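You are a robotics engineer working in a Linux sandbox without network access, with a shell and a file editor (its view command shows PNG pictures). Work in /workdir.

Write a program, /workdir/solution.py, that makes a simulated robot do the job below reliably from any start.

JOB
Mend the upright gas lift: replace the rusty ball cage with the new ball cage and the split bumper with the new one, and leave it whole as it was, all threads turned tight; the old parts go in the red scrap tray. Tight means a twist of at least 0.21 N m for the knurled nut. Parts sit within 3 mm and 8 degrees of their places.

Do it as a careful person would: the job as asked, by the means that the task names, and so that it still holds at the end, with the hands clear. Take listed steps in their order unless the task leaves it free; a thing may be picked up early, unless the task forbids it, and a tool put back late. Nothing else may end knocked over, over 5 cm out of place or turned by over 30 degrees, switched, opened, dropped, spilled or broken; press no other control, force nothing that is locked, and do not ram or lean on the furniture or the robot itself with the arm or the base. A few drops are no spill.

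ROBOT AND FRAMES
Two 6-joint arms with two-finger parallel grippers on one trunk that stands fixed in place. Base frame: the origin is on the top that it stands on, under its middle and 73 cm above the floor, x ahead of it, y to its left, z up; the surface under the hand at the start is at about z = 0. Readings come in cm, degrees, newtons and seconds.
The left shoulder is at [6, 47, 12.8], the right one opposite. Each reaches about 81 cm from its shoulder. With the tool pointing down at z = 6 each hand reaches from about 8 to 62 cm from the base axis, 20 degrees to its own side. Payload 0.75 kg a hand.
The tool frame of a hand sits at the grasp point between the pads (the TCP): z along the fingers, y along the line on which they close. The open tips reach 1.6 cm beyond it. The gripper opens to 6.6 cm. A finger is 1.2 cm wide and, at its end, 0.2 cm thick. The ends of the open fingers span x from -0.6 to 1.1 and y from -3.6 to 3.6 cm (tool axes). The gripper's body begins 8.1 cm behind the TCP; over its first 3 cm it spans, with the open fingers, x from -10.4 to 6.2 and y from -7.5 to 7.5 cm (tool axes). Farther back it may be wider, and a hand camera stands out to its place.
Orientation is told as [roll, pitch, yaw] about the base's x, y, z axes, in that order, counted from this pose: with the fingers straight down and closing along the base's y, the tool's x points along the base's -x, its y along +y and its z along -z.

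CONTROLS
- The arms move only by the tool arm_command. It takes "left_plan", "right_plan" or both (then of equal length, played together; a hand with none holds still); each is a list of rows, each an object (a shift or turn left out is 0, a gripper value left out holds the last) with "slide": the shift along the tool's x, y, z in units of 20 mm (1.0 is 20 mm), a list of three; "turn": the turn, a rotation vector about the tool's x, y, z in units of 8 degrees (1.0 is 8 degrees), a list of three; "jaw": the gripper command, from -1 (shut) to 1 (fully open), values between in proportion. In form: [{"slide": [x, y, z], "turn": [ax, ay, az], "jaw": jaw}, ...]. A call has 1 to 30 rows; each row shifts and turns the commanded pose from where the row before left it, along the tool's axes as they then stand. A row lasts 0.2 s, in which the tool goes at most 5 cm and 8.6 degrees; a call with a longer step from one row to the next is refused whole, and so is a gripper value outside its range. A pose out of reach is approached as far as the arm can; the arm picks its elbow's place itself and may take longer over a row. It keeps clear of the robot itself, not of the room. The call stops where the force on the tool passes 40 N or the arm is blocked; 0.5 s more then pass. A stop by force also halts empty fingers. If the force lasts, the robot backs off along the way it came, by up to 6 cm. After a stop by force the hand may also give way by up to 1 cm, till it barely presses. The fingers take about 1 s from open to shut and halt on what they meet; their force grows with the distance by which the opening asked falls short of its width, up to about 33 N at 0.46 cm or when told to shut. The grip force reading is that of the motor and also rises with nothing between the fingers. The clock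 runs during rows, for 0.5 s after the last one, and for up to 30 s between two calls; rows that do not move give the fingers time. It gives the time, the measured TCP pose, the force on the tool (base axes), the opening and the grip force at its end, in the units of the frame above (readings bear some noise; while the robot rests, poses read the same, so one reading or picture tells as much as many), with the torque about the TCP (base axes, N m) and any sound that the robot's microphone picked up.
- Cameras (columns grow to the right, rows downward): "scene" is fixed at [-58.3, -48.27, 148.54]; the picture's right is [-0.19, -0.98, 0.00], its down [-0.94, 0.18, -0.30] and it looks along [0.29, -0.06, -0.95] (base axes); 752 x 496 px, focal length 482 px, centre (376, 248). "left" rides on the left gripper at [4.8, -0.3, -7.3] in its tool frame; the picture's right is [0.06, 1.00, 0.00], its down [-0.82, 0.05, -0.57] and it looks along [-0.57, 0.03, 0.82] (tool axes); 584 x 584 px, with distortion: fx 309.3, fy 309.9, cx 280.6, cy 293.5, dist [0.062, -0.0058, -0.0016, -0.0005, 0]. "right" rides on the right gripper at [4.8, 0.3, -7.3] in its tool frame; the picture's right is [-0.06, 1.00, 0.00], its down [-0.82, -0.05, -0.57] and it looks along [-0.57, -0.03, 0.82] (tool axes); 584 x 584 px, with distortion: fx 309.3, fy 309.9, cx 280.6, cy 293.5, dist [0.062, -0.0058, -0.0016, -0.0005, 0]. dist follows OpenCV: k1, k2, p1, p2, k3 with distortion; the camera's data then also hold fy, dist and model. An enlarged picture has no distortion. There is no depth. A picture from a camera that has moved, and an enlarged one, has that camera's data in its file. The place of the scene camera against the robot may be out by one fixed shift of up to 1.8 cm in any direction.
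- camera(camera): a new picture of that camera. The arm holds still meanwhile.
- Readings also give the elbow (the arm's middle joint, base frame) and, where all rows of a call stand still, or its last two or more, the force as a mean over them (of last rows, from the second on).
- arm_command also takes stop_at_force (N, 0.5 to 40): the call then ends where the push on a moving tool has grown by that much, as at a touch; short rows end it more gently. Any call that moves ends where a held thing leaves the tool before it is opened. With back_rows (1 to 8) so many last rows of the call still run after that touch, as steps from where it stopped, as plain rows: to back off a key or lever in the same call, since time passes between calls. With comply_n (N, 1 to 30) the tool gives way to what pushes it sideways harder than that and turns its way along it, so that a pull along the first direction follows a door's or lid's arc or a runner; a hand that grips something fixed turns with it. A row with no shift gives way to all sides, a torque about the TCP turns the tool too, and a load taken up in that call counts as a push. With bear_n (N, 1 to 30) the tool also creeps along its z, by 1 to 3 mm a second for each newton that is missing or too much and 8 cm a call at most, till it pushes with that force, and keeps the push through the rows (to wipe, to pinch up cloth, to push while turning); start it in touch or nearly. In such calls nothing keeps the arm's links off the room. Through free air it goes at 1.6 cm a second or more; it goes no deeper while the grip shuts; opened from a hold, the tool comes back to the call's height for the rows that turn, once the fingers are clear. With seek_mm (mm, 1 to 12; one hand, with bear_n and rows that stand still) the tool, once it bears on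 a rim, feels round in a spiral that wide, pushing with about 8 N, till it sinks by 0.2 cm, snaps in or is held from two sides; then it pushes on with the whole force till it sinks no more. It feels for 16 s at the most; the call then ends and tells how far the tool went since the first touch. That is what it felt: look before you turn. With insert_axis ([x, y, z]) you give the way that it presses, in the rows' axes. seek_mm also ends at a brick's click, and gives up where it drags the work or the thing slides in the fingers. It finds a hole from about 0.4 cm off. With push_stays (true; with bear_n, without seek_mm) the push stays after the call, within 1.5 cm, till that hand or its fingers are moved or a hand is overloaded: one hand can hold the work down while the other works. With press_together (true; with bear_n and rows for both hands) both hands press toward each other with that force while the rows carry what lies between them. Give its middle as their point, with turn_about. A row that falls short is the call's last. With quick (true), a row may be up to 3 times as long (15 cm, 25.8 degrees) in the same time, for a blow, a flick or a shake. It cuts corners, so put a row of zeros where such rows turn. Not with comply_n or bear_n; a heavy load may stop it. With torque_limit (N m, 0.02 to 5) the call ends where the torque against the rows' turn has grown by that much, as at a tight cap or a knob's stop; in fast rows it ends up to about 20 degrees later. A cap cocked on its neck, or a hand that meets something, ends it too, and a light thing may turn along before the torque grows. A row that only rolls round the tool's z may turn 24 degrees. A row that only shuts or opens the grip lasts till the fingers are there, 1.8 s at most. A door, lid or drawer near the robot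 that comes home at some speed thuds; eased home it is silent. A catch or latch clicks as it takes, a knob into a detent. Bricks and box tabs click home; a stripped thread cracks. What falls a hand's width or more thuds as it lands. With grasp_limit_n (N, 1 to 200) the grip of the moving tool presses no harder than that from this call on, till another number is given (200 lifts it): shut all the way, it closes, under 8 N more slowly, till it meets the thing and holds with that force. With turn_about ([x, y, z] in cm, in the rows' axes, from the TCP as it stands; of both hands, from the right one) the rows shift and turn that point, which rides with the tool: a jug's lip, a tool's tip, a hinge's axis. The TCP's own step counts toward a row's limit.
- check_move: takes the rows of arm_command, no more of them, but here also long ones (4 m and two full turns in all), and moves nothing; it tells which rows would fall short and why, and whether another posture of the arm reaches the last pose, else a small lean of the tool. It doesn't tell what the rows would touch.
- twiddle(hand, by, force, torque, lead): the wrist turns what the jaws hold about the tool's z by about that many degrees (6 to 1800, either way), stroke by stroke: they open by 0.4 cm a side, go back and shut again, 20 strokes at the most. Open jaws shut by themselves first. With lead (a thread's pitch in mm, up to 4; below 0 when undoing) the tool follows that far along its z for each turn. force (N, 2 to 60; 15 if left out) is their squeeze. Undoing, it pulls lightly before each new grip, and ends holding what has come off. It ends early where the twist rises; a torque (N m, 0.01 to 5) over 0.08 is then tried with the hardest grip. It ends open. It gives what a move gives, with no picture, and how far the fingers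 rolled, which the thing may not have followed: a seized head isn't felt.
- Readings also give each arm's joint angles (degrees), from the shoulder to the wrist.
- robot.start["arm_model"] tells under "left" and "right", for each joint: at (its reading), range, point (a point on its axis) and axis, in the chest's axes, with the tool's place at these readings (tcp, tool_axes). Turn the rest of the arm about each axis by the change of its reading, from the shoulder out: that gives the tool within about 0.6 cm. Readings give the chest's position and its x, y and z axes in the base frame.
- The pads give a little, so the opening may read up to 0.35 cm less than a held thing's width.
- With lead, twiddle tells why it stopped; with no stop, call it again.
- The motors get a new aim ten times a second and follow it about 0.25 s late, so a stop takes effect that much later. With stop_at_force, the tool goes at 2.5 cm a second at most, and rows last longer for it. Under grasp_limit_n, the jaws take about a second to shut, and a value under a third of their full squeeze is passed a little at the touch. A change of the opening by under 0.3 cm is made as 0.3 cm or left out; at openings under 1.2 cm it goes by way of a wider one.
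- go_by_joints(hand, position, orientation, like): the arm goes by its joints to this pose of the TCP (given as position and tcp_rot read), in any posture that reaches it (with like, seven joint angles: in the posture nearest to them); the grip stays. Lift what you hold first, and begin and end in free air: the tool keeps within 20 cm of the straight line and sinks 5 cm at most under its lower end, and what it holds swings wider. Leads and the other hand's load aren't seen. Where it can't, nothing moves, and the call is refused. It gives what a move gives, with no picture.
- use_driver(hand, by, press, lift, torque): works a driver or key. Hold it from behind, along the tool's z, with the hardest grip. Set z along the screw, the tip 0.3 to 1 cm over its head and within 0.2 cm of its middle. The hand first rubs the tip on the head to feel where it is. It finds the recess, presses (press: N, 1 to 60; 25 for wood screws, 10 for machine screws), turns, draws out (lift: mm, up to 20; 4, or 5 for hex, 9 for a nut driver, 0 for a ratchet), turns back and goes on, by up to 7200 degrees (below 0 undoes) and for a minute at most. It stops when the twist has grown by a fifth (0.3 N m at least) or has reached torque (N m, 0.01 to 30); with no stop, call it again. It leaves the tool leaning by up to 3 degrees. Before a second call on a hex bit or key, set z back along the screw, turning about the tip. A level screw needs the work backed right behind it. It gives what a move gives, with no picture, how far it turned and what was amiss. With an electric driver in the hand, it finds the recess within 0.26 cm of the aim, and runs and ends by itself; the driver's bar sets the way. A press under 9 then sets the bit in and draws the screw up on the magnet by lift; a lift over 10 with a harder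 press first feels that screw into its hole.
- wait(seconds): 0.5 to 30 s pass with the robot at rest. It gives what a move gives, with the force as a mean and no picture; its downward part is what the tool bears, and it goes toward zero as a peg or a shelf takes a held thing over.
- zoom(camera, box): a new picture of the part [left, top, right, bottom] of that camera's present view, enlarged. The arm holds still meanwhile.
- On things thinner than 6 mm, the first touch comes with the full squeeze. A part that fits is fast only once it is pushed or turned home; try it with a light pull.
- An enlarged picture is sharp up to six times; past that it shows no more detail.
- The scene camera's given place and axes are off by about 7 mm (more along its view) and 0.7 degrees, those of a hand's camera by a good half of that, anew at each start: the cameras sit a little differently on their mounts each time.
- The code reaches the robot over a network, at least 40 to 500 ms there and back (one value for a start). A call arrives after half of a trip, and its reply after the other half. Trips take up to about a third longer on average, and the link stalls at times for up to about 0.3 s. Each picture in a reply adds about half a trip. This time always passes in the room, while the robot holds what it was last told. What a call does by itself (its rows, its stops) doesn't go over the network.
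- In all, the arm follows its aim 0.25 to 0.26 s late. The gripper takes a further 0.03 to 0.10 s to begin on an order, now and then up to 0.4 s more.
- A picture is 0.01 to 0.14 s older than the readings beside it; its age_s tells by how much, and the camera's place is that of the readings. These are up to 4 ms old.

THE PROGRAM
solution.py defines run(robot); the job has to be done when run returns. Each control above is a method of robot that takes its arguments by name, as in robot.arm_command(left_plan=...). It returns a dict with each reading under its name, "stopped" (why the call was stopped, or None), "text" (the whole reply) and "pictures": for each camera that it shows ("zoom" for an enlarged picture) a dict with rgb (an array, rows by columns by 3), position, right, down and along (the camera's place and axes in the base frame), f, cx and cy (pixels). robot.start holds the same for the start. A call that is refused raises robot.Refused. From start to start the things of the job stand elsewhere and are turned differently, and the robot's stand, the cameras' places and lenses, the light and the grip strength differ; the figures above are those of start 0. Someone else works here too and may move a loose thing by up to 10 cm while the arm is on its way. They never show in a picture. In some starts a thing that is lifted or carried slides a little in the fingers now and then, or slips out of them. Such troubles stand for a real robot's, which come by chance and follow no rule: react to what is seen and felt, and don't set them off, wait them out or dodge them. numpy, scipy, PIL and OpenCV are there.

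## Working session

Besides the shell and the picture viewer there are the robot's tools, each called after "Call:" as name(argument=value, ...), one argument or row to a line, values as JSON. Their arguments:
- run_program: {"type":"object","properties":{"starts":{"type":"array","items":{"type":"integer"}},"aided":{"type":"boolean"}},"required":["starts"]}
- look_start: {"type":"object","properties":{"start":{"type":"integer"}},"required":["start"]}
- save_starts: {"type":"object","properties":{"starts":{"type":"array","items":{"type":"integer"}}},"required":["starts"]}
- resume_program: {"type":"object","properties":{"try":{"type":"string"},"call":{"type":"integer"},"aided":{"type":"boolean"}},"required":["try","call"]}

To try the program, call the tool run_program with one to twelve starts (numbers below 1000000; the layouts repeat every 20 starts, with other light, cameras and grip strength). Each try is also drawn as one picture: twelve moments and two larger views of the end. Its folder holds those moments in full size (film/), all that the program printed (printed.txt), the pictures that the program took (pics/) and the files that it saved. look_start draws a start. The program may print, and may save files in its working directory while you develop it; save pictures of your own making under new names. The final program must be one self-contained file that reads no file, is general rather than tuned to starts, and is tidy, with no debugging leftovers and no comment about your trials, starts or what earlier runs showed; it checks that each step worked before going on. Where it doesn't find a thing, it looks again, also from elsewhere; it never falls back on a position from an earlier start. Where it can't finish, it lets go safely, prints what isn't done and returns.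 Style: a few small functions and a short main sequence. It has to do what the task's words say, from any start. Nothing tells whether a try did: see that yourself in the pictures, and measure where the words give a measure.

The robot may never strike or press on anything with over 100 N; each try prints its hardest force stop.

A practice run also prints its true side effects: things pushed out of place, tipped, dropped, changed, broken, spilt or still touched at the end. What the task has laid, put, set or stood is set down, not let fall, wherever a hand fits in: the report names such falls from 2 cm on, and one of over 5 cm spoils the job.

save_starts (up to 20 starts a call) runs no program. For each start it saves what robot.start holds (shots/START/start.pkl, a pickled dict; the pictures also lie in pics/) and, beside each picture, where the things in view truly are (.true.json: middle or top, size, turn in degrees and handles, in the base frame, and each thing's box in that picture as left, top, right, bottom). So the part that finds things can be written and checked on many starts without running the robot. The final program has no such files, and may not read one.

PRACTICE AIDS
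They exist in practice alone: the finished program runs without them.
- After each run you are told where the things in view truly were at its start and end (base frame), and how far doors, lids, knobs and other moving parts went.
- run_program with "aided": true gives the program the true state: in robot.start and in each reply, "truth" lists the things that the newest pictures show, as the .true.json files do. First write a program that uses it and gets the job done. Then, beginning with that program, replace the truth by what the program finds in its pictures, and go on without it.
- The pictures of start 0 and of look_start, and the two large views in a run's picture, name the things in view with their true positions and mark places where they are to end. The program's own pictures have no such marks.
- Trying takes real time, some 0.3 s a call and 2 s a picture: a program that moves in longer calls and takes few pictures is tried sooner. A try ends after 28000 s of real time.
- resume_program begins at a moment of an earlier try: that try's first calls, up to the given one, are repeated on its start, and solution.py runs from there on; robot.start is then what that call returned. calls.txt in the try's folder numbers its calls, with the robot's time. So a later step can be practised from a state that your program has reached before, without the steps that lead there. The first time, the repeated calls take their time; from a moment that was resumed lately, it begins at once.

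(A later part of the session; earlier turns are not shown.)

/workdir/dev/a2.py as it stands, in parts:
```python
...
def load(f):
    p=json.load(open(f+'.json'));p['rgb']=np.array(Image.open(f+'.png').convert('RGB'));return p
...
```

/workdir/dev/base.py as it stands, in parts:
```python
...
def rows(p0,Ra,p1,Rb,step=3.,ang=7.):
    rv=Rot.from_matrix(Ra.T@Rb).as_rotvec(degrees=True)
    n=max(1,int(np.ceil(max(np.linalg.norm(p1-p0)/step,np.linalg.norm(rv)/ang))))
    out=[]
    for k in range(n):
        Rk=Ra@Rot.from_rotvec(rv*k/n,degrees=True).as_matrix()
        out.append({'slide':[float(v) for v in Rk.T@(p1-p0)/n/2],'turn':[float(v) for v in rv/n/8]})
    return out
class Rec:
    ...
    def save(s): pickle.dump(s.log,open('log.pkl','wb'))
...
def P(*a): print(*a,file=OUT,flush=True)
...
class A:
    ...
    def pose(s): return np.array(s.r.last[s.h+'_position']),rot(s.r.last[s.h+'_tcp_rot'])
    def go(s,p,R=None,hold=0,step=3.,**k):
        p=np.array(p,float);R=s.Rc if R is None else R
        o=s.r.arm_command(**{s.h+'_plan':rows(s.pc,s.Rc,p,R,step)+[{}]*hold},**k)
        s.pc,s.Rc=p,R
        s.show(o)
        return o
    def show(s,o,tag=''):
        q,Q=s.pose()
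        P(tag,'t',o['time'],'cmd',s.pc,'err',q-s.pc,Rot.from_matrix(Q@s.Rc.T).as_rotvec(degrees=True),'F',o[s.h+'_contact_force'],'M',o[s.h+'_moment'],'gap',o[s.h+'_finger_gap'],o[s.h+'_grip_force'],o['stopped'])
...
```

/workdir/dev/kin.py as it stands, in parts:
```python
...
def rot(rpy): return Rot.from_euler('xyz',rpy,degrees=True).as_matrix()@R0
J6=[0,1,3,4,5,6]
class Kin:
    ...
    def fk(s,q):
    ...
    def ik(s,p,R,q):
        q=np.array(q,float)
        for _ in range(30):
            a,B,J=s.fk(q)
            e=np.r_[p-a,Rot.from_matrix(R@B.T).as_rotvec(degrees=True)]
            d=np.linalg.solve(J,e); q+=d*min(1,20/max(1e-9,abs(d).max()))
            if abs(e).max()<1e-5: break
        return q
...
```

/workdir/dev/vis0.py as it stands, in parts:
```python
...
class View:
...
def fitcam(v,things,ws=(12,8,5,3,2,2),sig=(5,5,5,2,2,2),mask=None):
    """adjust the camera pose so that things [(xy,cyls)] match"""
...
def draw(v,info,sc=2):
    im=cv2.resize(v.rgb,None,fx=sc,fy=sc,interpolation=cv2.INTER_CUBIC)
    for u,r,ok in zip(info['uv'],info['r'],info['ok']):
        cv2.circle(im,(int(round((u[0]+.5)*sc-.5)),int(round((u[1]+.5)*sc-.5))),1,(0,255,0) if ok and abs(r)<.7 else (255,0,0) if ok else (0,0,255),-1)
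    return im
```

View /workdir/m.png

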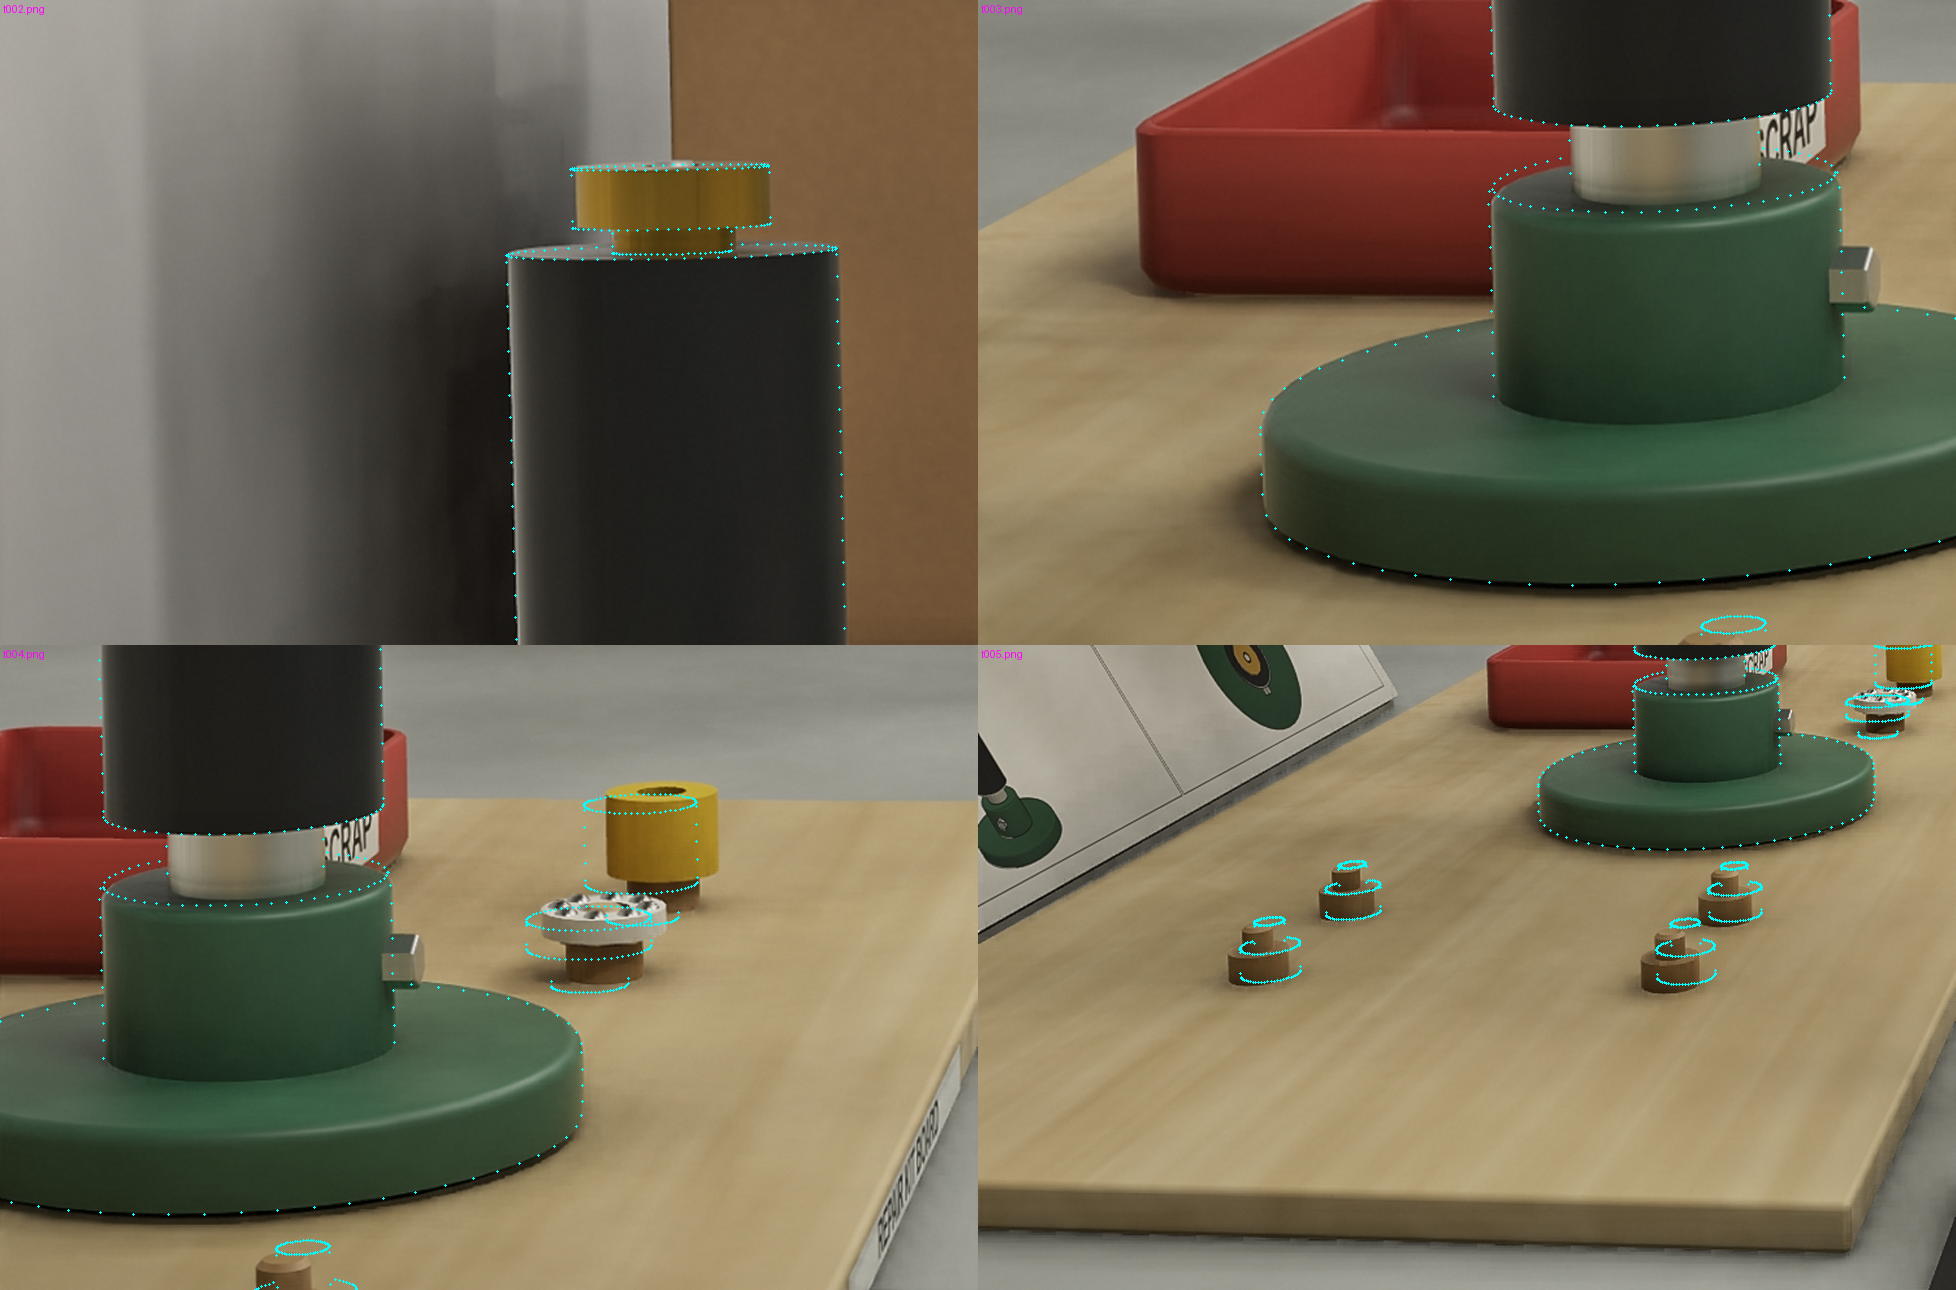

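```bash
cd /workdir; cat > dev/a3.py <<'EOF'
import sys; sys.path.insert(0,'dev')
from vis0 import *
from kin import *
from PIL import Image
from scipy.optimize import least_squares
STAND=[(6,1.3,2.8,.2,'tbs'),(2.6,2.5,5.95,.2,'ts'),(2.5,7.2,18,0,'tTbs'),(1.47,18.4,19.3,0,'tbs')]
def things(y):
    return [((30.5,y),STAND),((26.5,y-13),[(1.3,2,2.6,0,'tbs')]),((26.5,y-20),[(1.25,2,3.8,0,'tbs')])]+[((x,y+d),[(.8,1.2,2,0,'tbs')]) for x in (26.5,38.5) for d in (13,19)]
def fingermask(log):
    ims=[o['pictures']['left']['rgb'].max(2) for n,k,o in log if n=='camera'][:21]
    m=(np.percentile(ims,85,axis=0)<80).astype(np.uint8)
    return cv2.dilate(m,np.ones((5,5),np.uint8))
res={}
for run,y in (('runs/004_start8',14),('runs/004_start0',9)):
    log=pickle.load(open(run+'/log.pkl','rb'));K=Kin(log[0][2],'left');mask=fingermask(log)
    data=[];last=None;ims=[]
    def model(x,q,C,R):
        p0,R0_,_=K.fk(q);p1,R1,_=K.fk(q+x[:6])
        c=R0_.T@(C-p0)+x[6:9];return p1+R1@c,R1@Rot.from_rotvec(x[9:12],degrees=True).as_matrix()@R0_.T@R
    x=np.zeros(12)
    for n,k,o in log:
        if 'left_position' in o: last=o
        if n!='camera': continue
        q=K.ik(np.array(last['left_position']),rot(last['left_tcp_rot']),np.array(last['left_joint angles'])[J6])
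        v=View(o['pictures']['left']);C,R=v.C.copy(),v.R.copy();best=None
        inits=[(a,b,c) for a in(-4,-2,0,2,4) for b in(-4,-2,0,2,4) for c in (-2,2)] if not data else [(0,0,0)]
        for i in inits:
            v.C,v.R=model(x,q,C,R);v.R=Rot.from_rotvec(i,degrees=True).as_matrix()@v.R
            _,info=fitcam(v,things(y),ws=(16,12,8,5,3,2,2),mask=mask)
            sc=(info['ok']&(abs(info['r'])<.7)).sum()
            if best is None or sc>best[0]: best=(sc,v.C.copy(),v.R.copy(),info)
        sc,Ct,Rt,info=best
        data.append((q,C,R,Ct,Rt,sc,len(info['r']),last['left_contact_force']));ims.append(draw(v,info,1))
        def f(x):
            r=[]
            for q,C,R,Ct,Rt,sc,n,_ in data:
                a,B=model(x,q,C,R);r+=[(a-Ct)/.1,Rot.from_matrix(B@Rt.T).as_rotvec(degrees=True)/.25]
            return np.r_[np.concatenate(r),x[:6]/2,x[6:9]/.4,x[9:]/.4]
        x=least_squares(f,x,loss='soft_l1').x
    print(run,x)
    for q,C,R,Ct,Rt,sc,n,F in data:
        a,B=model(x,q,C,R)
        print(sc,n,'true-read',Ct-C,Rot.from_matrix(Rt@R.T).as_rotvec(degrees=True),'resid',Ct-a,Rot.from_matrix(Rt@B.T).as_rotvec(degrees=True))
    res[run]=data
    Image.fromarray(np.vstack([np.hstack([i[:400] for i in ims[k:k+3]]) for k in (0,6,15)])).save(run+'/fit.png')
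pickle.dump(res,open('dev/cal.pkl','wb'))
EOF
time python3 dev/a3.py | sed 's/  */ /g'
```

```text
runs/004_start8 [-0.64 -0.12 -0.39 1.94 0.64 0.61 -0.03 0.47 0.46 0.06 0.01 -0.05]
703 934 true-read [-0.04 0.52 -0.08] [-1.09 1.59 0.84] resid [-0. -0.02 -0.03] [-0.01 -0.01 0.01]
541 929 true-read [-0.01 0.46 -0.06] [-1.08 1.66 1.2 ] resid [-0. -0.01 -0.03] [0.03 0.03 0.01]
402 856 true-read [ 0.21 0.31 -0.08] [-1.18 1.66 1.25] resid [-0.03 -0.03 0.06] [-0.1 -0.02 0.06]
362 742 true-read [ 0.27 0.07 -0.16] [-1.09 1.69 1.25] resid [-0.06 -0.01 0.11] [-0.06 0. 0.06]
450 830 true-read [-0.31 0.4 0.01] [-1.16 1.57 1.2 ] resid [-0.03 0.02 0.01] [-0.07 -0.02 0.01]
325 651 true-read [ 0.21 0.22 -0.06] [-1.23 1.62 1.14] resid [-0.09 0.03 0.1 ] [-0.07 -0.2 -0.16]
287 521 true-read [0.26 0.13 0.03] [-1.03 1.74 1.37] resid [-0.12 0.04 0.16] [ 0.22 -0.19 -0.04]
693 938 true-read [-0.06 0.6 -0.16] [-0.93 1.44 0.43] resid [-0.02 -0.03 -0.09] [ 0.05 -0.05 -0.01]
480 937 true-read [ 0.01 0.41 -0.05] [-0.9 1.83 1.26] resid [ 0.04 -0.04 -0.02] [0.06 0.1 0.01]
493 802 true-read [-0.01 0.52 -0.02] [-1.25 1.64 1.08] resid [0.01 0.02 0.02] [-0.05 0.07 -0.03]
377 908 true-read [-0.04 0.44 0.02] [-1.42 1.52 1.27] resid [0.03 0.04 0.08] [-0.11 0.02 -0.02]
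541 939 true-read [ 0. 0.59 -0.08] [-0.97 1.7 0.96] resid [-0.05 0.03 -0.06] [-0.04 -0.01 0.03]
532 930 true-read [ 0.01 0.47 -0.08] [-1.08 1.69 1.21] resid [ 0.03 0. -0.05] [0.02 0.05 0. ]
303 943 true-read [-0.44 -0.35 0.46] [-0.28 0.87 2.52] resid [-0.52 -0.64 0.61] [ 1.2 -0.48 1.2 ]
287 944 true-read [ 0.44 0.45 -0.42] [-2.54 1.39 1.55] resid [ 0.2 0.39 -0.16] [-1.11 0.15 -0.42]
311 543 true-read [ 0.08 0.27 -0.04] [-1.32 1.35 2.27] resid [0.06 0.06 0.08] [-0.1 0.08 0.03]
353 914 true-read [-0.15 0.49 0.01] [-1.65 1.35 1.28] resid [-0.03 0.15 0.09] [-0.28 -0.09 -0.01]
434 942 true-read [ 0.01 0.71 -0.08] [-0.78 1.74 0.62] resid [-0.09 0.07 -0.06] [-0.08 0.02 -0. ]
192 543 true-read [0.28 0.4 0.02] [-0.55 2.74 1.82] resid [0.14 0. 0.03] [0.17 0.95 0.12]
446 942 true-read [ 0.02 0.74 -0.08] [-0.81 1.73 0.61] resid [-0.08 0.1 -0.06] [-0.11 0.02 0.01]
594 928 true-read [ 0.01 0.47 -0.07] [-1.06 1.64 1.11] resid [ 0.03 -0.02 -0.03] [ 0.04 0.01 -0. ]
587 929 true-read [ 0. 0.47 -0.1 ] [-1.08 1.64 1.12] resid [ 0.03 -0.02 -0.07] [0.03 0.01 0. ]
572 930 true-read [ 0. 0.46 -0.1 ] [-1.06 1.63 1.12] resid [ 0.02 -0.03 -0.07] [ 0.05 -0. 0. ]
574 929 true-read [-0.01 0.47 -0.11] [-1.08 1.61 1.12] resid [ 0.02 -0.01 -0.08] [ 0.03 -0.02 0. ]
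592 929 true-read [ 0. 0.47 -0.1 ] [-1.07 1.63 1.1 ] resid [ 0.02 -0.02 -0.07] [ 0.04 -0. -0.01]
runs/004_start0 [-1.21 -0.91 0.13 4.28 -0.15 2.3 0.55 0.13 -0.12 0.45 0.13 -0.07]
709 936 true-read [-0.67 0.29 0.99] [-3.39 3.05 2.26] resid [-0.01 0.03 -0.09] [ 0.01 -0. 0.04]
589 934 true-read [-0.62 0.1 1.05] [-3.46 3.22 3.11] resid [ 0.02 0. -0.06] [0.03 0.03 0.01]
407 891 true-read [-0.64 0.49 0.8 ] [-3.32 3.4 3.08] resid [-0.05 -0.01 -0.05] [-0.05 -0.06 -0.01]
390 746 true-read [-0.41 0.82 0.6 ] [-3.24 3.42 3.05] resid [-0.14 0.06 0.05] [-0.32 -0.1 -0. ]
432 872 true-read [-0.34 -0.13 1.22] [-3.5 2.96 3.11] resid [0.03 0.12 0. ] [-0.06 0.13 -0. ]
397 653 true-read [-0.84 0.54 0.74] [-3.77 3.9 3.36] resid [-0.15 0.08 0.12] [-0.18 -0.14 0.05]
326 540 true-read [-0.93 0.49 0.64] [-3.9 4.21 3.41] resid [-0.24 0.08 0.24] [ 0.03 -0.22 -0.01]
743 939 true-read [-0.68 0.54 0.87] [-3.17 2.68 1.22] resid [-0.07 0.05 -0.16] [-0.08 0.1 0.17]
576 941 true-read [-0.7 0.05 1.15] [-3.27 3.43 3.25] resid [-0.04 -0.01 0.05] [-0.03 -0.03 -0. ]
613 810 true-read [-0.62 0.18 1. ] [-3.64 3. 2.87] resid [ 0. 0.04 -0.12] [0.04 0.01 0.03]
491 939 true-read [-0.7 -0.13 1.02] [-3.64 2.87 3.49] resid [ 0.07 -0.09 0.04] [ 0.21 0.02 -0.03]
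564 943 true-read [-0.75 0.3 1.07] [-3.28 3.1 1.59] resid [-0.32 -0.05 -0.13] [-0.2 0.01 -0.07]
551 934 true-read [-0.64 0.09 1.04] [-3.4 3.23 3.19] resid [-0.01 0.01 -0.08] [0.06 0.05 0.02]
293 943 true-read [-0.82 -0.19 1.36] [-3. 3.23 4.16] resid [ 0.06 -0.34 0.65] [0.94 0.48 0.54]
326 972 true-read [-0.76 0.33 0.54] [-4.14 2.5 5.03] resid [-0.01 0.11 0.1 ] [-0.42 -0.03 -0.02]
333 552 true-read [-0.62 -0.35 0.98] [-3.71 2.48 5.5 ] resid [0.01 0.07 0.13] [-0.11 0.04 -0.13]
399 943 true-read [-0.81 0.01 1.11] [-4.11 2.79 3.46] resid [0.07 0.16 0.23] [-0.24 -0.01 -0.13]
254 943 true-read [-0.42 0.46 0.99] [-4.09 2.36 2.55] resid [-0.02 0.09 -0.21] [-1.24 -0.83 1.05]
207 663 true-read [-0.31 -0. 1.25] [-3.11 4.53 4.32] resid [0.06 0.13 0.01] [-0.16 0.88 -0.02]
446 942 true-read [-0.79 0.22 1.07] [-2.88 3.33 1.33] resid [-0.39 -0.14 -0.14] [-0.08 0.11 -0.23]
544 946 true-read [-0.66 0.05 1.05] [-3.61 3.06 3.23] resid [ 0.05 0.01 -0. ] [0.03 0.01 0. ]
498 946 true-read [-0.67 0.06 1.03] [-3.59 3.06 3.16] resid [ 0.05 0.01 -0.02] [ 0.05 0.01 -0.01]
548 947 true-read [-0.69 0.02 1.03] [-3.57 3.04 3.15] resid [ 0.03 -0.03 -0.02] [ 0.09 -0. -0.02]
553 946 true-read [-0.69 0.04 1.05] [-3.58 3.06 3.15] resid [ 0.03 -0.01 -0.01] [ 0.06 0.01 -0.01]
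557 947 true-read [-0.68 0.07 1.03] [-3.61 3.06 3.15] resid [ 0.04 0.02 -0.02] [ 0.04 0.01 -0.02]
real	0m20.996s
user	0m20.709s
sys	0m0.195s
```

View /workdir/runs/004_start8/fit.png

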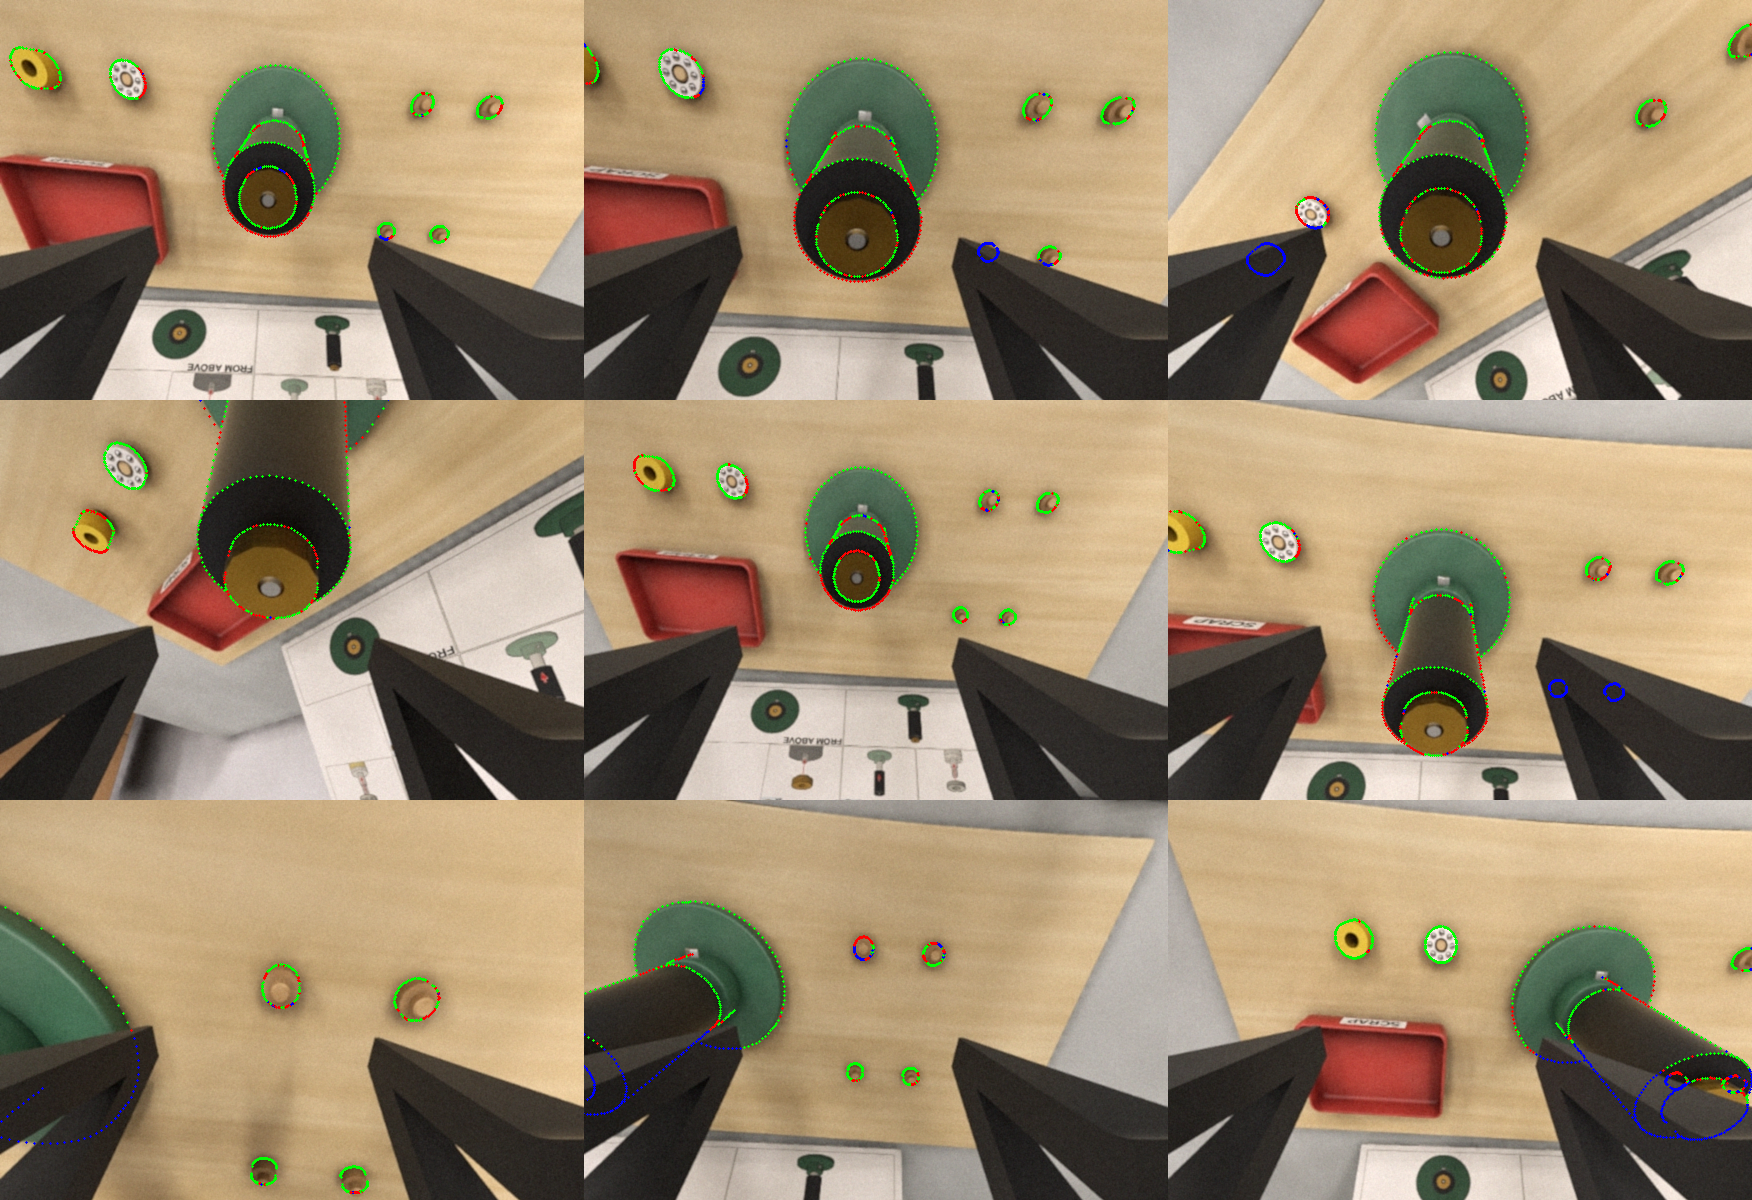

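```bash
cd /workdir; sed -n '/^J6/,/^def replay/p' dev/kin.py | head -n -1 > dev/kin_part.py; cat > dev/e2.py <<'EOF'
class B(A):
    def __init__(s,r,h):
        A.__init__(s,r,h); s.K=Kin(r.start,h); s.lo=np.array([-.3,-.8,-.5,-.15,-.25,-.4]); s.hi=np.array([.3,.3,.5,.25,.25,.4])
    def q(s):
        p,R=s.pose(); return s.K.ik(p,R,np.array(s.r.last[s.h+'_joint angles'])[J6])
    def send(s,poses,**k):
        rw=[]
        for p,R in poses:
            rw+=rows(s.pc,s.Rc,p,R); s.pc,s.Rc=p,R
        return s.r.arm_command(**{s.h+'_plan':rw},**k)
    def step(s,p,R,speed=1.,hold=1):
        q0=s.q(); p0,R0_=s.pose(); e=s.K.ik(s.pc,s.Rc,q0)-q0
        n=int(np.ceil(np.linalg.norm(p-p0)/speed)); rv=Rot.from_matrix(R@R0_.T).as_rotvec()
        poses=[];qa=q0.copy();q=q0;sg=np.zeros(6)
        for t in np.arange(1,n+1)/n:
            q=s.K.ik(p0+(p-p0)*t,Rot.from_rotvec(rv*t).as_matrix()@R0_,q)
            mv=abs(q-qa)>.06; sg=np.where(mv,np.sign(q-qa),sg); qa=np.where(mv,q,qa)
            e=np.where(mv,np.where(sg>0,s.hi,s.lo),e)
            poses.append(s.K.fk(qa+e)[:2])
        o=s.send(poses+poses[-1:]*hold)
        q1=s.q(); e1=qa+e-q1
        moved=(q1-q0)*sg>.05
        short=(qa-q1)*sg
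        for j in range(6):
            if sg[j]:
                ed=s.hi if sg[j]>0 else s.lo
                ed[j]+=sg[j]*(.7*short[j] if moved[j] else .15)
        pp,RR=s.pose()
        P(' err',pp-p,'dq',q-q0,'e',e1,'F',o['left_contact_force'])
        return np.linalg.norm(pp-p)
def main(r):
    T={t['name']:t for t in r.start['truth']}
    y=T['piston stand']['centre'][1]
    L=B(r,'left');Rr=A(r,'right')
    Rr.go([24,-25,28],rot([0,0,0]))
    L.go([30.5,y,28],rot([0,0,0]),hold=2)
    o=r.check_move(left_plan=[{}]);P(o)
    o=r.check_move(left_plan=[{'slide':[-20,0,0]}]);P(o)
    o=r.go_by_joints(hand='left',position=[30.5,y,26],orientation=[0,0,0]);L.pc=np.array([30.5,y,26]);L.show(o)
    L.go(L.pc,hold=3)
    rng=np.random.default_rng(0)
    c=np.array([30.5,y+7,23.])
    for d in ([0,0,0],[.2,0,0],[0,.2,0],[-.1,-.1,0],[0,0,-3],[0,0,-6],[0,0,-9],[0,0,0],[3,10,-15],[3,10,-19]):
        P('target',d)
        for i in range(6):
            if L.step(c+d,rot([0,0,0]))<.06:break
    P(L.lo,L.hi)
EOF
cat dev/base.py dev/kin_part.py dev/e2.py > solution.py
```

```text
(no output)
```

Call:
run_program(
  starts=[0],
  aided=true,
)

```text
start 0: the program ran to its end; ended at 65 s after 57 calls; force stops 0; side effects: none; picture: runs/005_start0/film.png
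truly, at the start (base frame, cm): new bumper middle [26.5, -11.0, 2.9], turned -90.0 degrees; new ball cage middle [26.5, -4.0, 2.4], turned -90.0 degrees; outer tube middle [30.5, 9.0, 12.6], turned -90.0 degrees; knurled nut middle [30.5, 9.0, 18.6], turned -90.0 degrees; red scrap tray top [38.5, -10.0, 1.6], turned -90.0 degrees; piston stand middle [30.5, 9.0, 10.3], turned -90.0 degrees; repair kit board middle [33.5, 9.0, 1.4], turned -90.0 degrees; red scrap tray middle [38.5, -10.0, 2.7], turned -90.0 degrees; gas lift leaflet middle [61.3, 7.7, 13.3], turned -88.0 degrees
truly, at the end (base frame, cm): new bumper middle [26.5, -11.0, 2.9], turned -90.0 degrees; new ball cage middle [26.5, -4.0, 2.4], turned -90.0 degrees; outer tube middle [30.5, 8.8, 12.6], turned -88.0 degrees; knurled nut middle [30.4, 8.9, 18.6], turned -84.0 degrees; red scrap tray top [38.5, -10.0, 1.6], turned -90.0 degrees; piston stand middle [30.4, 8.9, 10.3], turned -89.0 degrees; repair kit board middle [33.5, 9.0, 1.4], turned -90.0 degrees; gas lift leaflet middle [61.3, 7.7, 13.3], turned -88.0 degrees; red scrap tray middle [38.5, -10.0, 2.7], turned -90.0 degrees
```

```bash
cd /workdir; d=$(ls -d runs/* | tail -1); sed 's/  */ /g' $d/out.txt | cut -c1-400 | sed "s/'truth.*//"
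```

```text
 t 1.6 cmd [ 24. -25. 28.] err [ 0.05 0.3 -0.07] [ 0.2 0.3 -0.1] F [3.2, 7.0, 4.9] M [-0.11, 0.02, -0.13] gap 6.6 0.1 None
 t 3.2 cmd [30.5 9. 28. ] err [0.26 0.12 0.14] [ 0.2 -0.2 -0.1] F [-7.1, 11.2, -7.3] M [-0.09, -0.06, -0.11] gap 6.6 0.0 None
{'stopped': None, 'text': 'every row is in reach', 'every row is in reach': '', 
{'stopped': None, 'text': 'left hand would fall short: row 1 (row 1: joint 5 at its end (1 is at the shoulder); short by 33.4 cm and 0.0 degrees; no clear posture reaches the last pose from here)', 'left hand would fall short': 'row 1 (row 1: joint 5 at its end (1 is at the shoulder); short by 33.4 cm and 0.0 degrees; no clear posture reaches the last pose from here)', 
 t 4.3 cmd [30.5 9. 26. ] err [ 0.35 -0.1 -1.39] [ 1.7 1.1 -0.12] F [8.0, -10.5, 5.1] M [0.09, -0.02, -0.08] gap 6.6 0.0 None
 t 5.6 cmd [30.5 9. 26. ] err [ 0.35 -0.1 -1.43] [ 1.7 1.1 -0.12] F [8.3, -10.3, 5.3] M [0.14, -0.02, -0.06] gap 6.6 0.2 None
target [0, 0, 0]
 err [-0.09 -0.02 -0.78] dq [ -5.21 -15.24 25.05 0.01 -11.82 -5.1 ] e [-0.5 -1.48 -0.09 0.15 -0.13 -0.39] F [5.0, -9.0, 3.6]
 err [-0.19 0.14 -0.39] dq [-0.2 -0.68 -0.59 0.15 0.12 0.01] e [-0.41 -1.38 -1.12 0.01 0.14 -0.18] F [0.1, -0.9, -3.7]
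 err [-0.01 0.14 -0.32] dq [ 0.03 -0.1 -0.62 -0.24 -0.11 0.22] e [-0.4 -1.45 -1.12 0. -0.1 0.24] F [0.4, -1.5, -4.0]
 err [0. 0.09 0.01] dq [ 0.04 -0.11 -0.47 0.15 0.06 -0.16] e [-0.43 -1.37 -1.13 0.23 0.18 -0.48] F [0.0, -1.4, -5.0]
 err [ 0.07 -0.05 -0.3 ] dq [ 0.01 0.13 -0.15 0.14 0.01 -0.08] e [-0.3 -0.22 -0.97 0.03 0.03 -0.42] F [-6.5, 6.1, -3.0]
 err [-0.04 0.14 -0.18] dq [ 0.14 -0.52 0.12 -0.21 -0.14 0.03] e [ 0.4 -1.42 -0.24 -0.09 -0.2 -0.15] F [6.1, -7.9, 2.4]
target [0.2, 0, 0]
 err [ 0.04 0.09 -0.11] dq [-0.12 0.24 -0.66 -0.05 -0. 0.08] e [-0.36 0.02 -1.33 0.1 0.02 0.25] F [-4.8, 7.6, -3.5]
 err [ 0.01 -0.02 -0.01] dq [ 0.06 0.09 -0.33 0.14 0.22 -0.04] e [-0.38 -0.19 -1.01 -0. -0.07 0.23] F [-6.9, 6.3, -4.9]
target [0, 0.2, 0]
 err [ 0. -0.08 -0.02] dq [ 0.09 -0.75 0.96 -0.09 -0.42 -0.02] e [ 0.39 -1.64 0.11 -0.09 -0.35 0.18] F [6.0, -7.8, 2.8]
 err [ 0.03 0.06 -0.01] dq [-0.06 -0.22 0.25 -0.02 -0.17 -0.06] e [-0.32 -1.57 0.01 -0.01 -0.36 -0.37] F [5.5, -9.3, 3.9]
 err [ 0. 0.1 -0.01] dq [ 0.06 0. -0.02 0.06 -0.06 0.06] e [-0.32 -1.47 -0.12 0.09 -0.33 -0.37] F [6.2, -8.6, 3.1]
 err [ 0.12 -0.09 -0.09] dq [ 0.06 0.1 -0.15 0.06 -0.03 0.06] e [-0.2 -0.2 -1.16 -0.07 0.17 0.24] F [-5.1, 3.8, -1.7]
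 err [-0.01 0. 0.23] dq [ 0.18 -0.07 -0.09 -0.25 0.47 -0.03] e [ 0.34 -1.33 -1. 0.02 -0.02 -0. ] F [1.0, -1.4, -3.3]
 err [ 0.05 -0.03 -0.08] dq [-0.07 0.23 0.13 0.11 -0.02 -0.26] e [-0.4 -0.45 0.21 0.19 -0.16 -0.64] F [-0.8, -1.3, 3.4]
target [-0.1, -0.1, 0]
 err [-0.01 -0.19 0.15] dq [ 0.32 0.08 -0.26 0.19 -0.06 0.13] e [ 0.28 -0.6 -0.45 -0.05 -0.37 0.36] F [-4.5, 8.2, -3.9]
 err [ 0.17 -0.05 0.05] dq [-0.08 -0.23 0.59 -0.2 -0.27 0.11] e [-0.25 -1.53 0.43 -0.2 -0.24 0.43] F [5.2, -7.4, 3.4]
 err [ 0.09 0.07 -0.09] dq [ 0.24 -0.13 0.26 -0.19 0.1 0.03] e [ 0.48 -1.68 0.43 -0.19 -0.18 0.38] F [5.7, -5.2, 1.6]
 err [-0.04 0.01 -0.11] dq [ 0.18 -0.19 0.08 -0.03 -0.17 -0.02] e [ 0.38 -1.82 0.43 -0.13 -0.47 0.15] F [3.7, -4.0, 0.5]
 err [-0.05 0.02 0.08] dq [-0.05 -0.18 0.02 0.03 -0.21 -0.25] e [ 0.39 -1.71 0.44 -0.16 -0.55 -0.38] F [6.3, -6.6, 2.9]
 err [-0.03 0. 0.04] dq [-0.04 0.09 0.04 0. -0.13 0.16] e [ 0.36 -0.45 0.38 -0.08 -0.5 0.55] F [1.3, -0.5, 3.3]
target [0, 0, -3]
 err [-0.09 0. -0.23] dq [-0.28 0.12 5.65 0.08 -5.71 -0.08] e [-0.59 -0.38 -0.02 0.35 -0.17 -0.72] F [-0.3, -1.1, 3.3]
 err [-0.02 0.17 -0.26] dq [-0.28 0. -0.44 0.34 0.33 -0.3 ] e [-0.38 -0.43 -1.06 0.25 -0.08 -0.5 ] F [-5.2, 4.6, -1.8]
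 err [-0.19 -0.01 -0.18] dq [ 0.08 -0.05 -0.44 0.09 0.05 0.08] e [ 0.26 -0.37 -1.14 0.05 -0.04 0.44] F [-2.4, 2.1, -1.8]
 err [ 0.07 0.03 -0.03] dq [-0.14 0.01 -0.36 -0.17 0.08 -0.13] e [-0.23 -0.41 -1.04 -0.32 -0.03 -0.33] F [-5.8, 4.8, -2.5]
 err [ 0.2 0.13 -0.02] dq [ 0.18 -0.03 -0.02 -0.14 0.06 0.19] e [ 0.46 -0.41 -1.03 0.03 0.12 0.62] F [-2.8, 6.1, -3.0]
 err [0.05 0.04 0.12] dq [ 0.16 -0.03 -0. 0.36 0.06 0.14] e [ 0.51 -0.42 -0.75 0.16 -0.12 0.69] F [-3.7, 6.7, -2.3]
target [0, 0, -6]
 err [-0.06 -0.02 0.18] dq [ 0.06 0.6 5.2 0.06 -5.88 0.05] e [ 0.36 -0.15 0.16 0.24 -0.34 0.48] F [4.1, -0.9, 8.9]
 err [-0.05 0.04 0.05] dq [-0.13 0.23 0.05 0.1 -0.07 -0.15] e [-0.21 0.07 -0.17 0.11 -0.09 -0.38] F [1.0, -1.7, 6.9]
 err [-0.02 0.05 0.05] dq [ 0.07 0.29 -0.28 -0.19 0.23 0. ] e [ 0.45 0.09 -1.16 -0.14 0.02 -0.12] F [-5.4, 8.1, -2.1]
 err [-0.02 0.02 0.09] dq [ 0.05 0.16 -0.12 -0.06 0.04 0.26] e [ 0.26 0.01 -0.9 0.14 -0.38 0.49] F [-7.0, 11.3, 0.7]
 err [-0.03 0.04 0.03] dq [-0.14 -0.03 0.22 0.27 -0.36 -0.18] e [-0.19 0.11 0.12 0.08 -0.25 -0.43] F [1.0, -1.2, 11.0]
target [0, 0, -9]
 err [0.11 0.42 0.45] dq [ 0.04 1.23 4.26 -0.08 -5.55 -0.05] e [ 0.32 0.57 0.26 -0.03 -1.12 0.39] F [-2.7, 5.5, 14.8]
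 err [0.13 0.38 0.4 ] dq [ 0.55 0.55 0.14 -0.09 -0.89 0.78] e [ 1.11 1. 0.21 -0.23 -1.42 1.34] F [-3.5, 11.7, 18.2]
 err [0.19 0.28 0.41] dq [ 0.56 0.59 -0.01 -0.14 -0.56 0.8 ] e [ 1.14 1.2 0.16 -0.19 -1.4 1.43] F [-5.2, 13.9, 18.2]
 err [ 0.31 -0.1 0.53] dq [ 0.45 0.64 -0.06 0.05 -0.16 0.74] e [ 1.11 1.02 -0.36 0.09 -1.4 1.03] F [-8.6, 17.8, 12.0]
 err [0.1 0.07 0.05] dq [ 0.1 0.31 0.61 0.33 -0.04 -0.18] e [ 1.16 1.28 -0.18 0.31 -0.78 0.41] F [-4.2, 13.9, 15.4]
 err [-0.15 0.36 -0.02] dq [ 0.08 0.36 -0.39 0.21 0.58 0.83] e [ 1.32 1.33 -0.93 0.39 -0.52 1.14] F [-7.9, 18.8, 11.8]
target [0, 0, 0]
 err [-0.58 -0.43 -0.01] dq [ 0.08 -1.62 -15.23 0.14 16.2 0.06] e [ 0.4 -1.48 -1.1 0.19 0.13 0.25] F [0.8, -0.2, -4.8]
 err [ 0.49 -0.01 -1.07] dq [-0.96 0.3 -0.41 -0.16 0.49 -0.87] e [ 0.21 -0.33 -0.92 0.05 0.06 0.19] F [-6.0, 5.9, -3.9]
 err [-0.07 0.03 0.22] dq [ 0.41 -1.59 0.06 0.26 0.08 0.03] e [ 0.78 -1.32 -0.87 -0.03 -0.13 0.13] F [3.1, -2.4, -3.3]
 err [ 0.09 -0.31 -0.43] dq [ 0.08 0.24 0.11 -0.26 -0.17 -0.03] e [ 0.61 0.07 -0.79 -0.08 0.14 0.12] F [0.4, 0.2, 3.6]
 err [-0.13 0.04 -0.28] dq [-0.15 -0.07 -0.73 -0.06 1.52 -0.04] e [-0.06 -1.2 -1.72 0.04 0.43 0.22] F [0.0, -0.8, -4.8]
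 err [-0.09 0.04 -0.49] dq [-0.14 0.19 -0.78 0.06 0.52 0.06] e [-0.16 -0.2 -1.63 0.11 0.4 0.17] F [-6.3, 5.8, -3.5]
target [3, 10, -15]
 err [ 0.22 -0.22 0.14] dq [-14.41 -2.85 32.57 0.05 -30.43 -14.32] e [-0.28 -0.13 -0.25 0.05 0.02 -0.48] F [-0.1, -1.7, 3.6]
 err [-0.01 0.03 0.03] dq [-0.06 -0.02 0.32 -0.01 0.33 -0.66] e [-0.13 -0.18 -0.19 -0.15 0.04 -0.05] F [0.4, -2.3, 3.2]
target [3, 10, -19]
 err [-0.13 -0.05 0.01] dq [ 0.13 4.06 3.55 -0.2 -7.85 0.23] e [ 0.38 0.01 -0.17 0.02 -0.4 0.12] F [1.6, 0.5, 3.2]
 err [-0.06 -0.03 -0.15] dq [-0.22 -0.03 0.06 0.04 -0.32 -0.34] e [-0.29 -0.24 -0.14 0.02 -0.35 -0.27] F [-0.4, -1.8, 3.5]
 err [0.07 0.07 0.06] dq [-0.12 -0.28 0.05 0.05 -0.05 -0.15] e [-0.04 -1.18 -0.16 -0.12 -0.35 0.14] F [5.2, -5.0, -3.0]
 err [-0.06 -0.03 0. ] dq [ 0.21 0.08 0.03 -0.1 -0.05 0.37] e [ 0.23 0.04 -0.22 0.27 -0.34 -0.05] F [0.2, 1.8, 2.4]
 err [-0.08 -0.09 -0.09] dq [-0.23 0.02 -0.03 0.27 -0.03 -0.29] e [-0.3 -0.07 -0.28 0.2 -0.13 -0.16] F [0.2, -0.8, 3.9]
 err [ 0.17 -0.2 0.34] dq [-0.2 -0.09 -0.08 -0. 0.17 -0.2 ] e [-0.2 -1.05 -0.9 -0.11 -0.27 -0.27] F [-1.0, -1.2, -4.6]
[-0.22 -1.09 -1.07 0.18 -0.34 -0.25] [ 0.3 0.03 -0.04 0.2 -0.15 0.04]
```

```bash
cd /workdir; sed -n '1,/^    def step/p' dev/e2.py | head -n -1 > dev/B.py; cat > dev/e3.py <<'EOF'
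def main(r):
    y=9
    L=B(r,'left');Rr=A(r,'right')
    Rr.go([24,-25,28],rot([0,0,0]))
    L.go([30.5,y+3,28],rot([0,0,0]),hold=2)
    L.go([30.5,y+3,24],rot([0,0,0]),hold=2)
    qc=L.K.ik(L.pc,L.Rc,L.q()); q00=qc.copy()
    for j,amp,st in ((0,.8,.1),(1,1.6,.2),(2,1.2,.15),(3,.6,.06),(4,.6,.06)):
        out=[];Jp=L.K.fk(qc)[2][:3,j];p0=L.pose()[0];q0=L.q()[j]
        n=int(round(amp/st))
        for s in [1]*n+[-1]*2*n+[1]*n:
            qc[j]+=s*st
            o=L.send([L.K.fk(qc)[:2]]*1)
            d=L.pose()[0]-p0
            out.append('%.2f:%.2f(%.2f)'%(qc[j]-q00[j],q0-q00[j]+d@Jp/(Jp@Jp),np.linalg.norm(d-Jp*(d@Jp)/(Jp@Jp))))
        P('J',j,' '.join(out))
    rng=np.random.default_rng(0)
    for mode in (1,2):
      for k in range(5):
        p=np.array([30.5,y+3,24])+rng.uniform(-.5,.5,3)
        q=L.K.ik(p,rot([0,0,0]),qc)
        A0=np.array([.7,1.4,1.2,.5,.6,.7])*(1.5 if mode==1 else 1)
        N=28//mode
        poses=[]
        for i in range(N): poses+=[L.K.fk(q+A0*(-1)**i*(1-i/N*.8))[:2]]*mode
        poses+=[L.K.fk(q)[:2]]*2
        L.send(poses)
        P('dither',mode,L.pose()[0]-p,L.q()-q,r.last['left_contact_force'],r.last['time'])
EOF
cat dev/base.py dev/kin_part.py dev/B.py dev/e3.py > solution.py
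```

```text
(no output)
```

Call:
run_program(
  starts=[0],
)

```text
start 0: the program crashed; ended at 143 s after 180 calls; force stops 0; side effects: none; picture: runs/006_start0/film.png
truly, at the start (base frame, cm): new bumper middle [26.5, -11.0, 2.9], turned -90.0 degrees; new ball cage middle [26.5, -4.0, 2.4], turned -90.0 degrees; outer tube middle [30.5, 9.0, 12.6], turned -90.0 degrees; knurled nut middle [30.5, 9.0, 18.6], turned -90.0 degrees; red scrap tray top [38.5, -10.0, 1.6], turned -90.0 degrees; piston stand middle [30.5, 9.0, 10.3], turned -90.0 degrees; repair kit board middle [33.5, 9.0, 1.4], turned -90.0 degrees; red scrap tray middle [38.5, -10.0, 2.7], turned -90.0 degrees; gas lift leaflet middle [61.3, 7.7, 13.3], turned -88.0 degrees
truly, at the end (base frame, cm): new bumper middle [26.5, -11.0, 2.9], turned -90.0 degrees; new ball cage middle [26.5, -4.0, 2.4], turned -90.0 degrees; outer tube middle [30.5, 9.0, 12.6], turned -90.0 degrees; knurled nut middle [30.5, 9.0, 18.6], turned -90.0 degrees; red scrap tray top [38.5, -10.0, 1.6], turned -90.0 degrees; piston stand middle [30.5, 9.0, 10.3], turned -90.0 degrees; repair kit board middle [33.5, 9.0, 1.4], turned -90.0 degrees; red scrap tray middle [38.5, -10.0, 2.7], turned -90.0 degrees; gas lift leaflet middle [61.3, 7.7, 13.3], turned -88.0 degrees
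Traceback (most recent call last):
  File "solution.py", line 44, in run
    try: main(r)
         ~~~~^^^
  File "solution.py", line 106, in main
    L.send(poses)
    ~~~~~~^^^^^^^
  File "solution.py", line 79, in send
    return s.r.arm_command(**{s.h+'_plan':rw},**k)
           ~~~~~~~~~~~~~~~^^^^^^^^^^^^^^^^^^^^^^^^
  File "solution.py", line 19, in f
    o=getattr(s.r,n)(**k); s.log.append((n,k,o))
Refused: the rows must be a list of 1 to 30 entries
```

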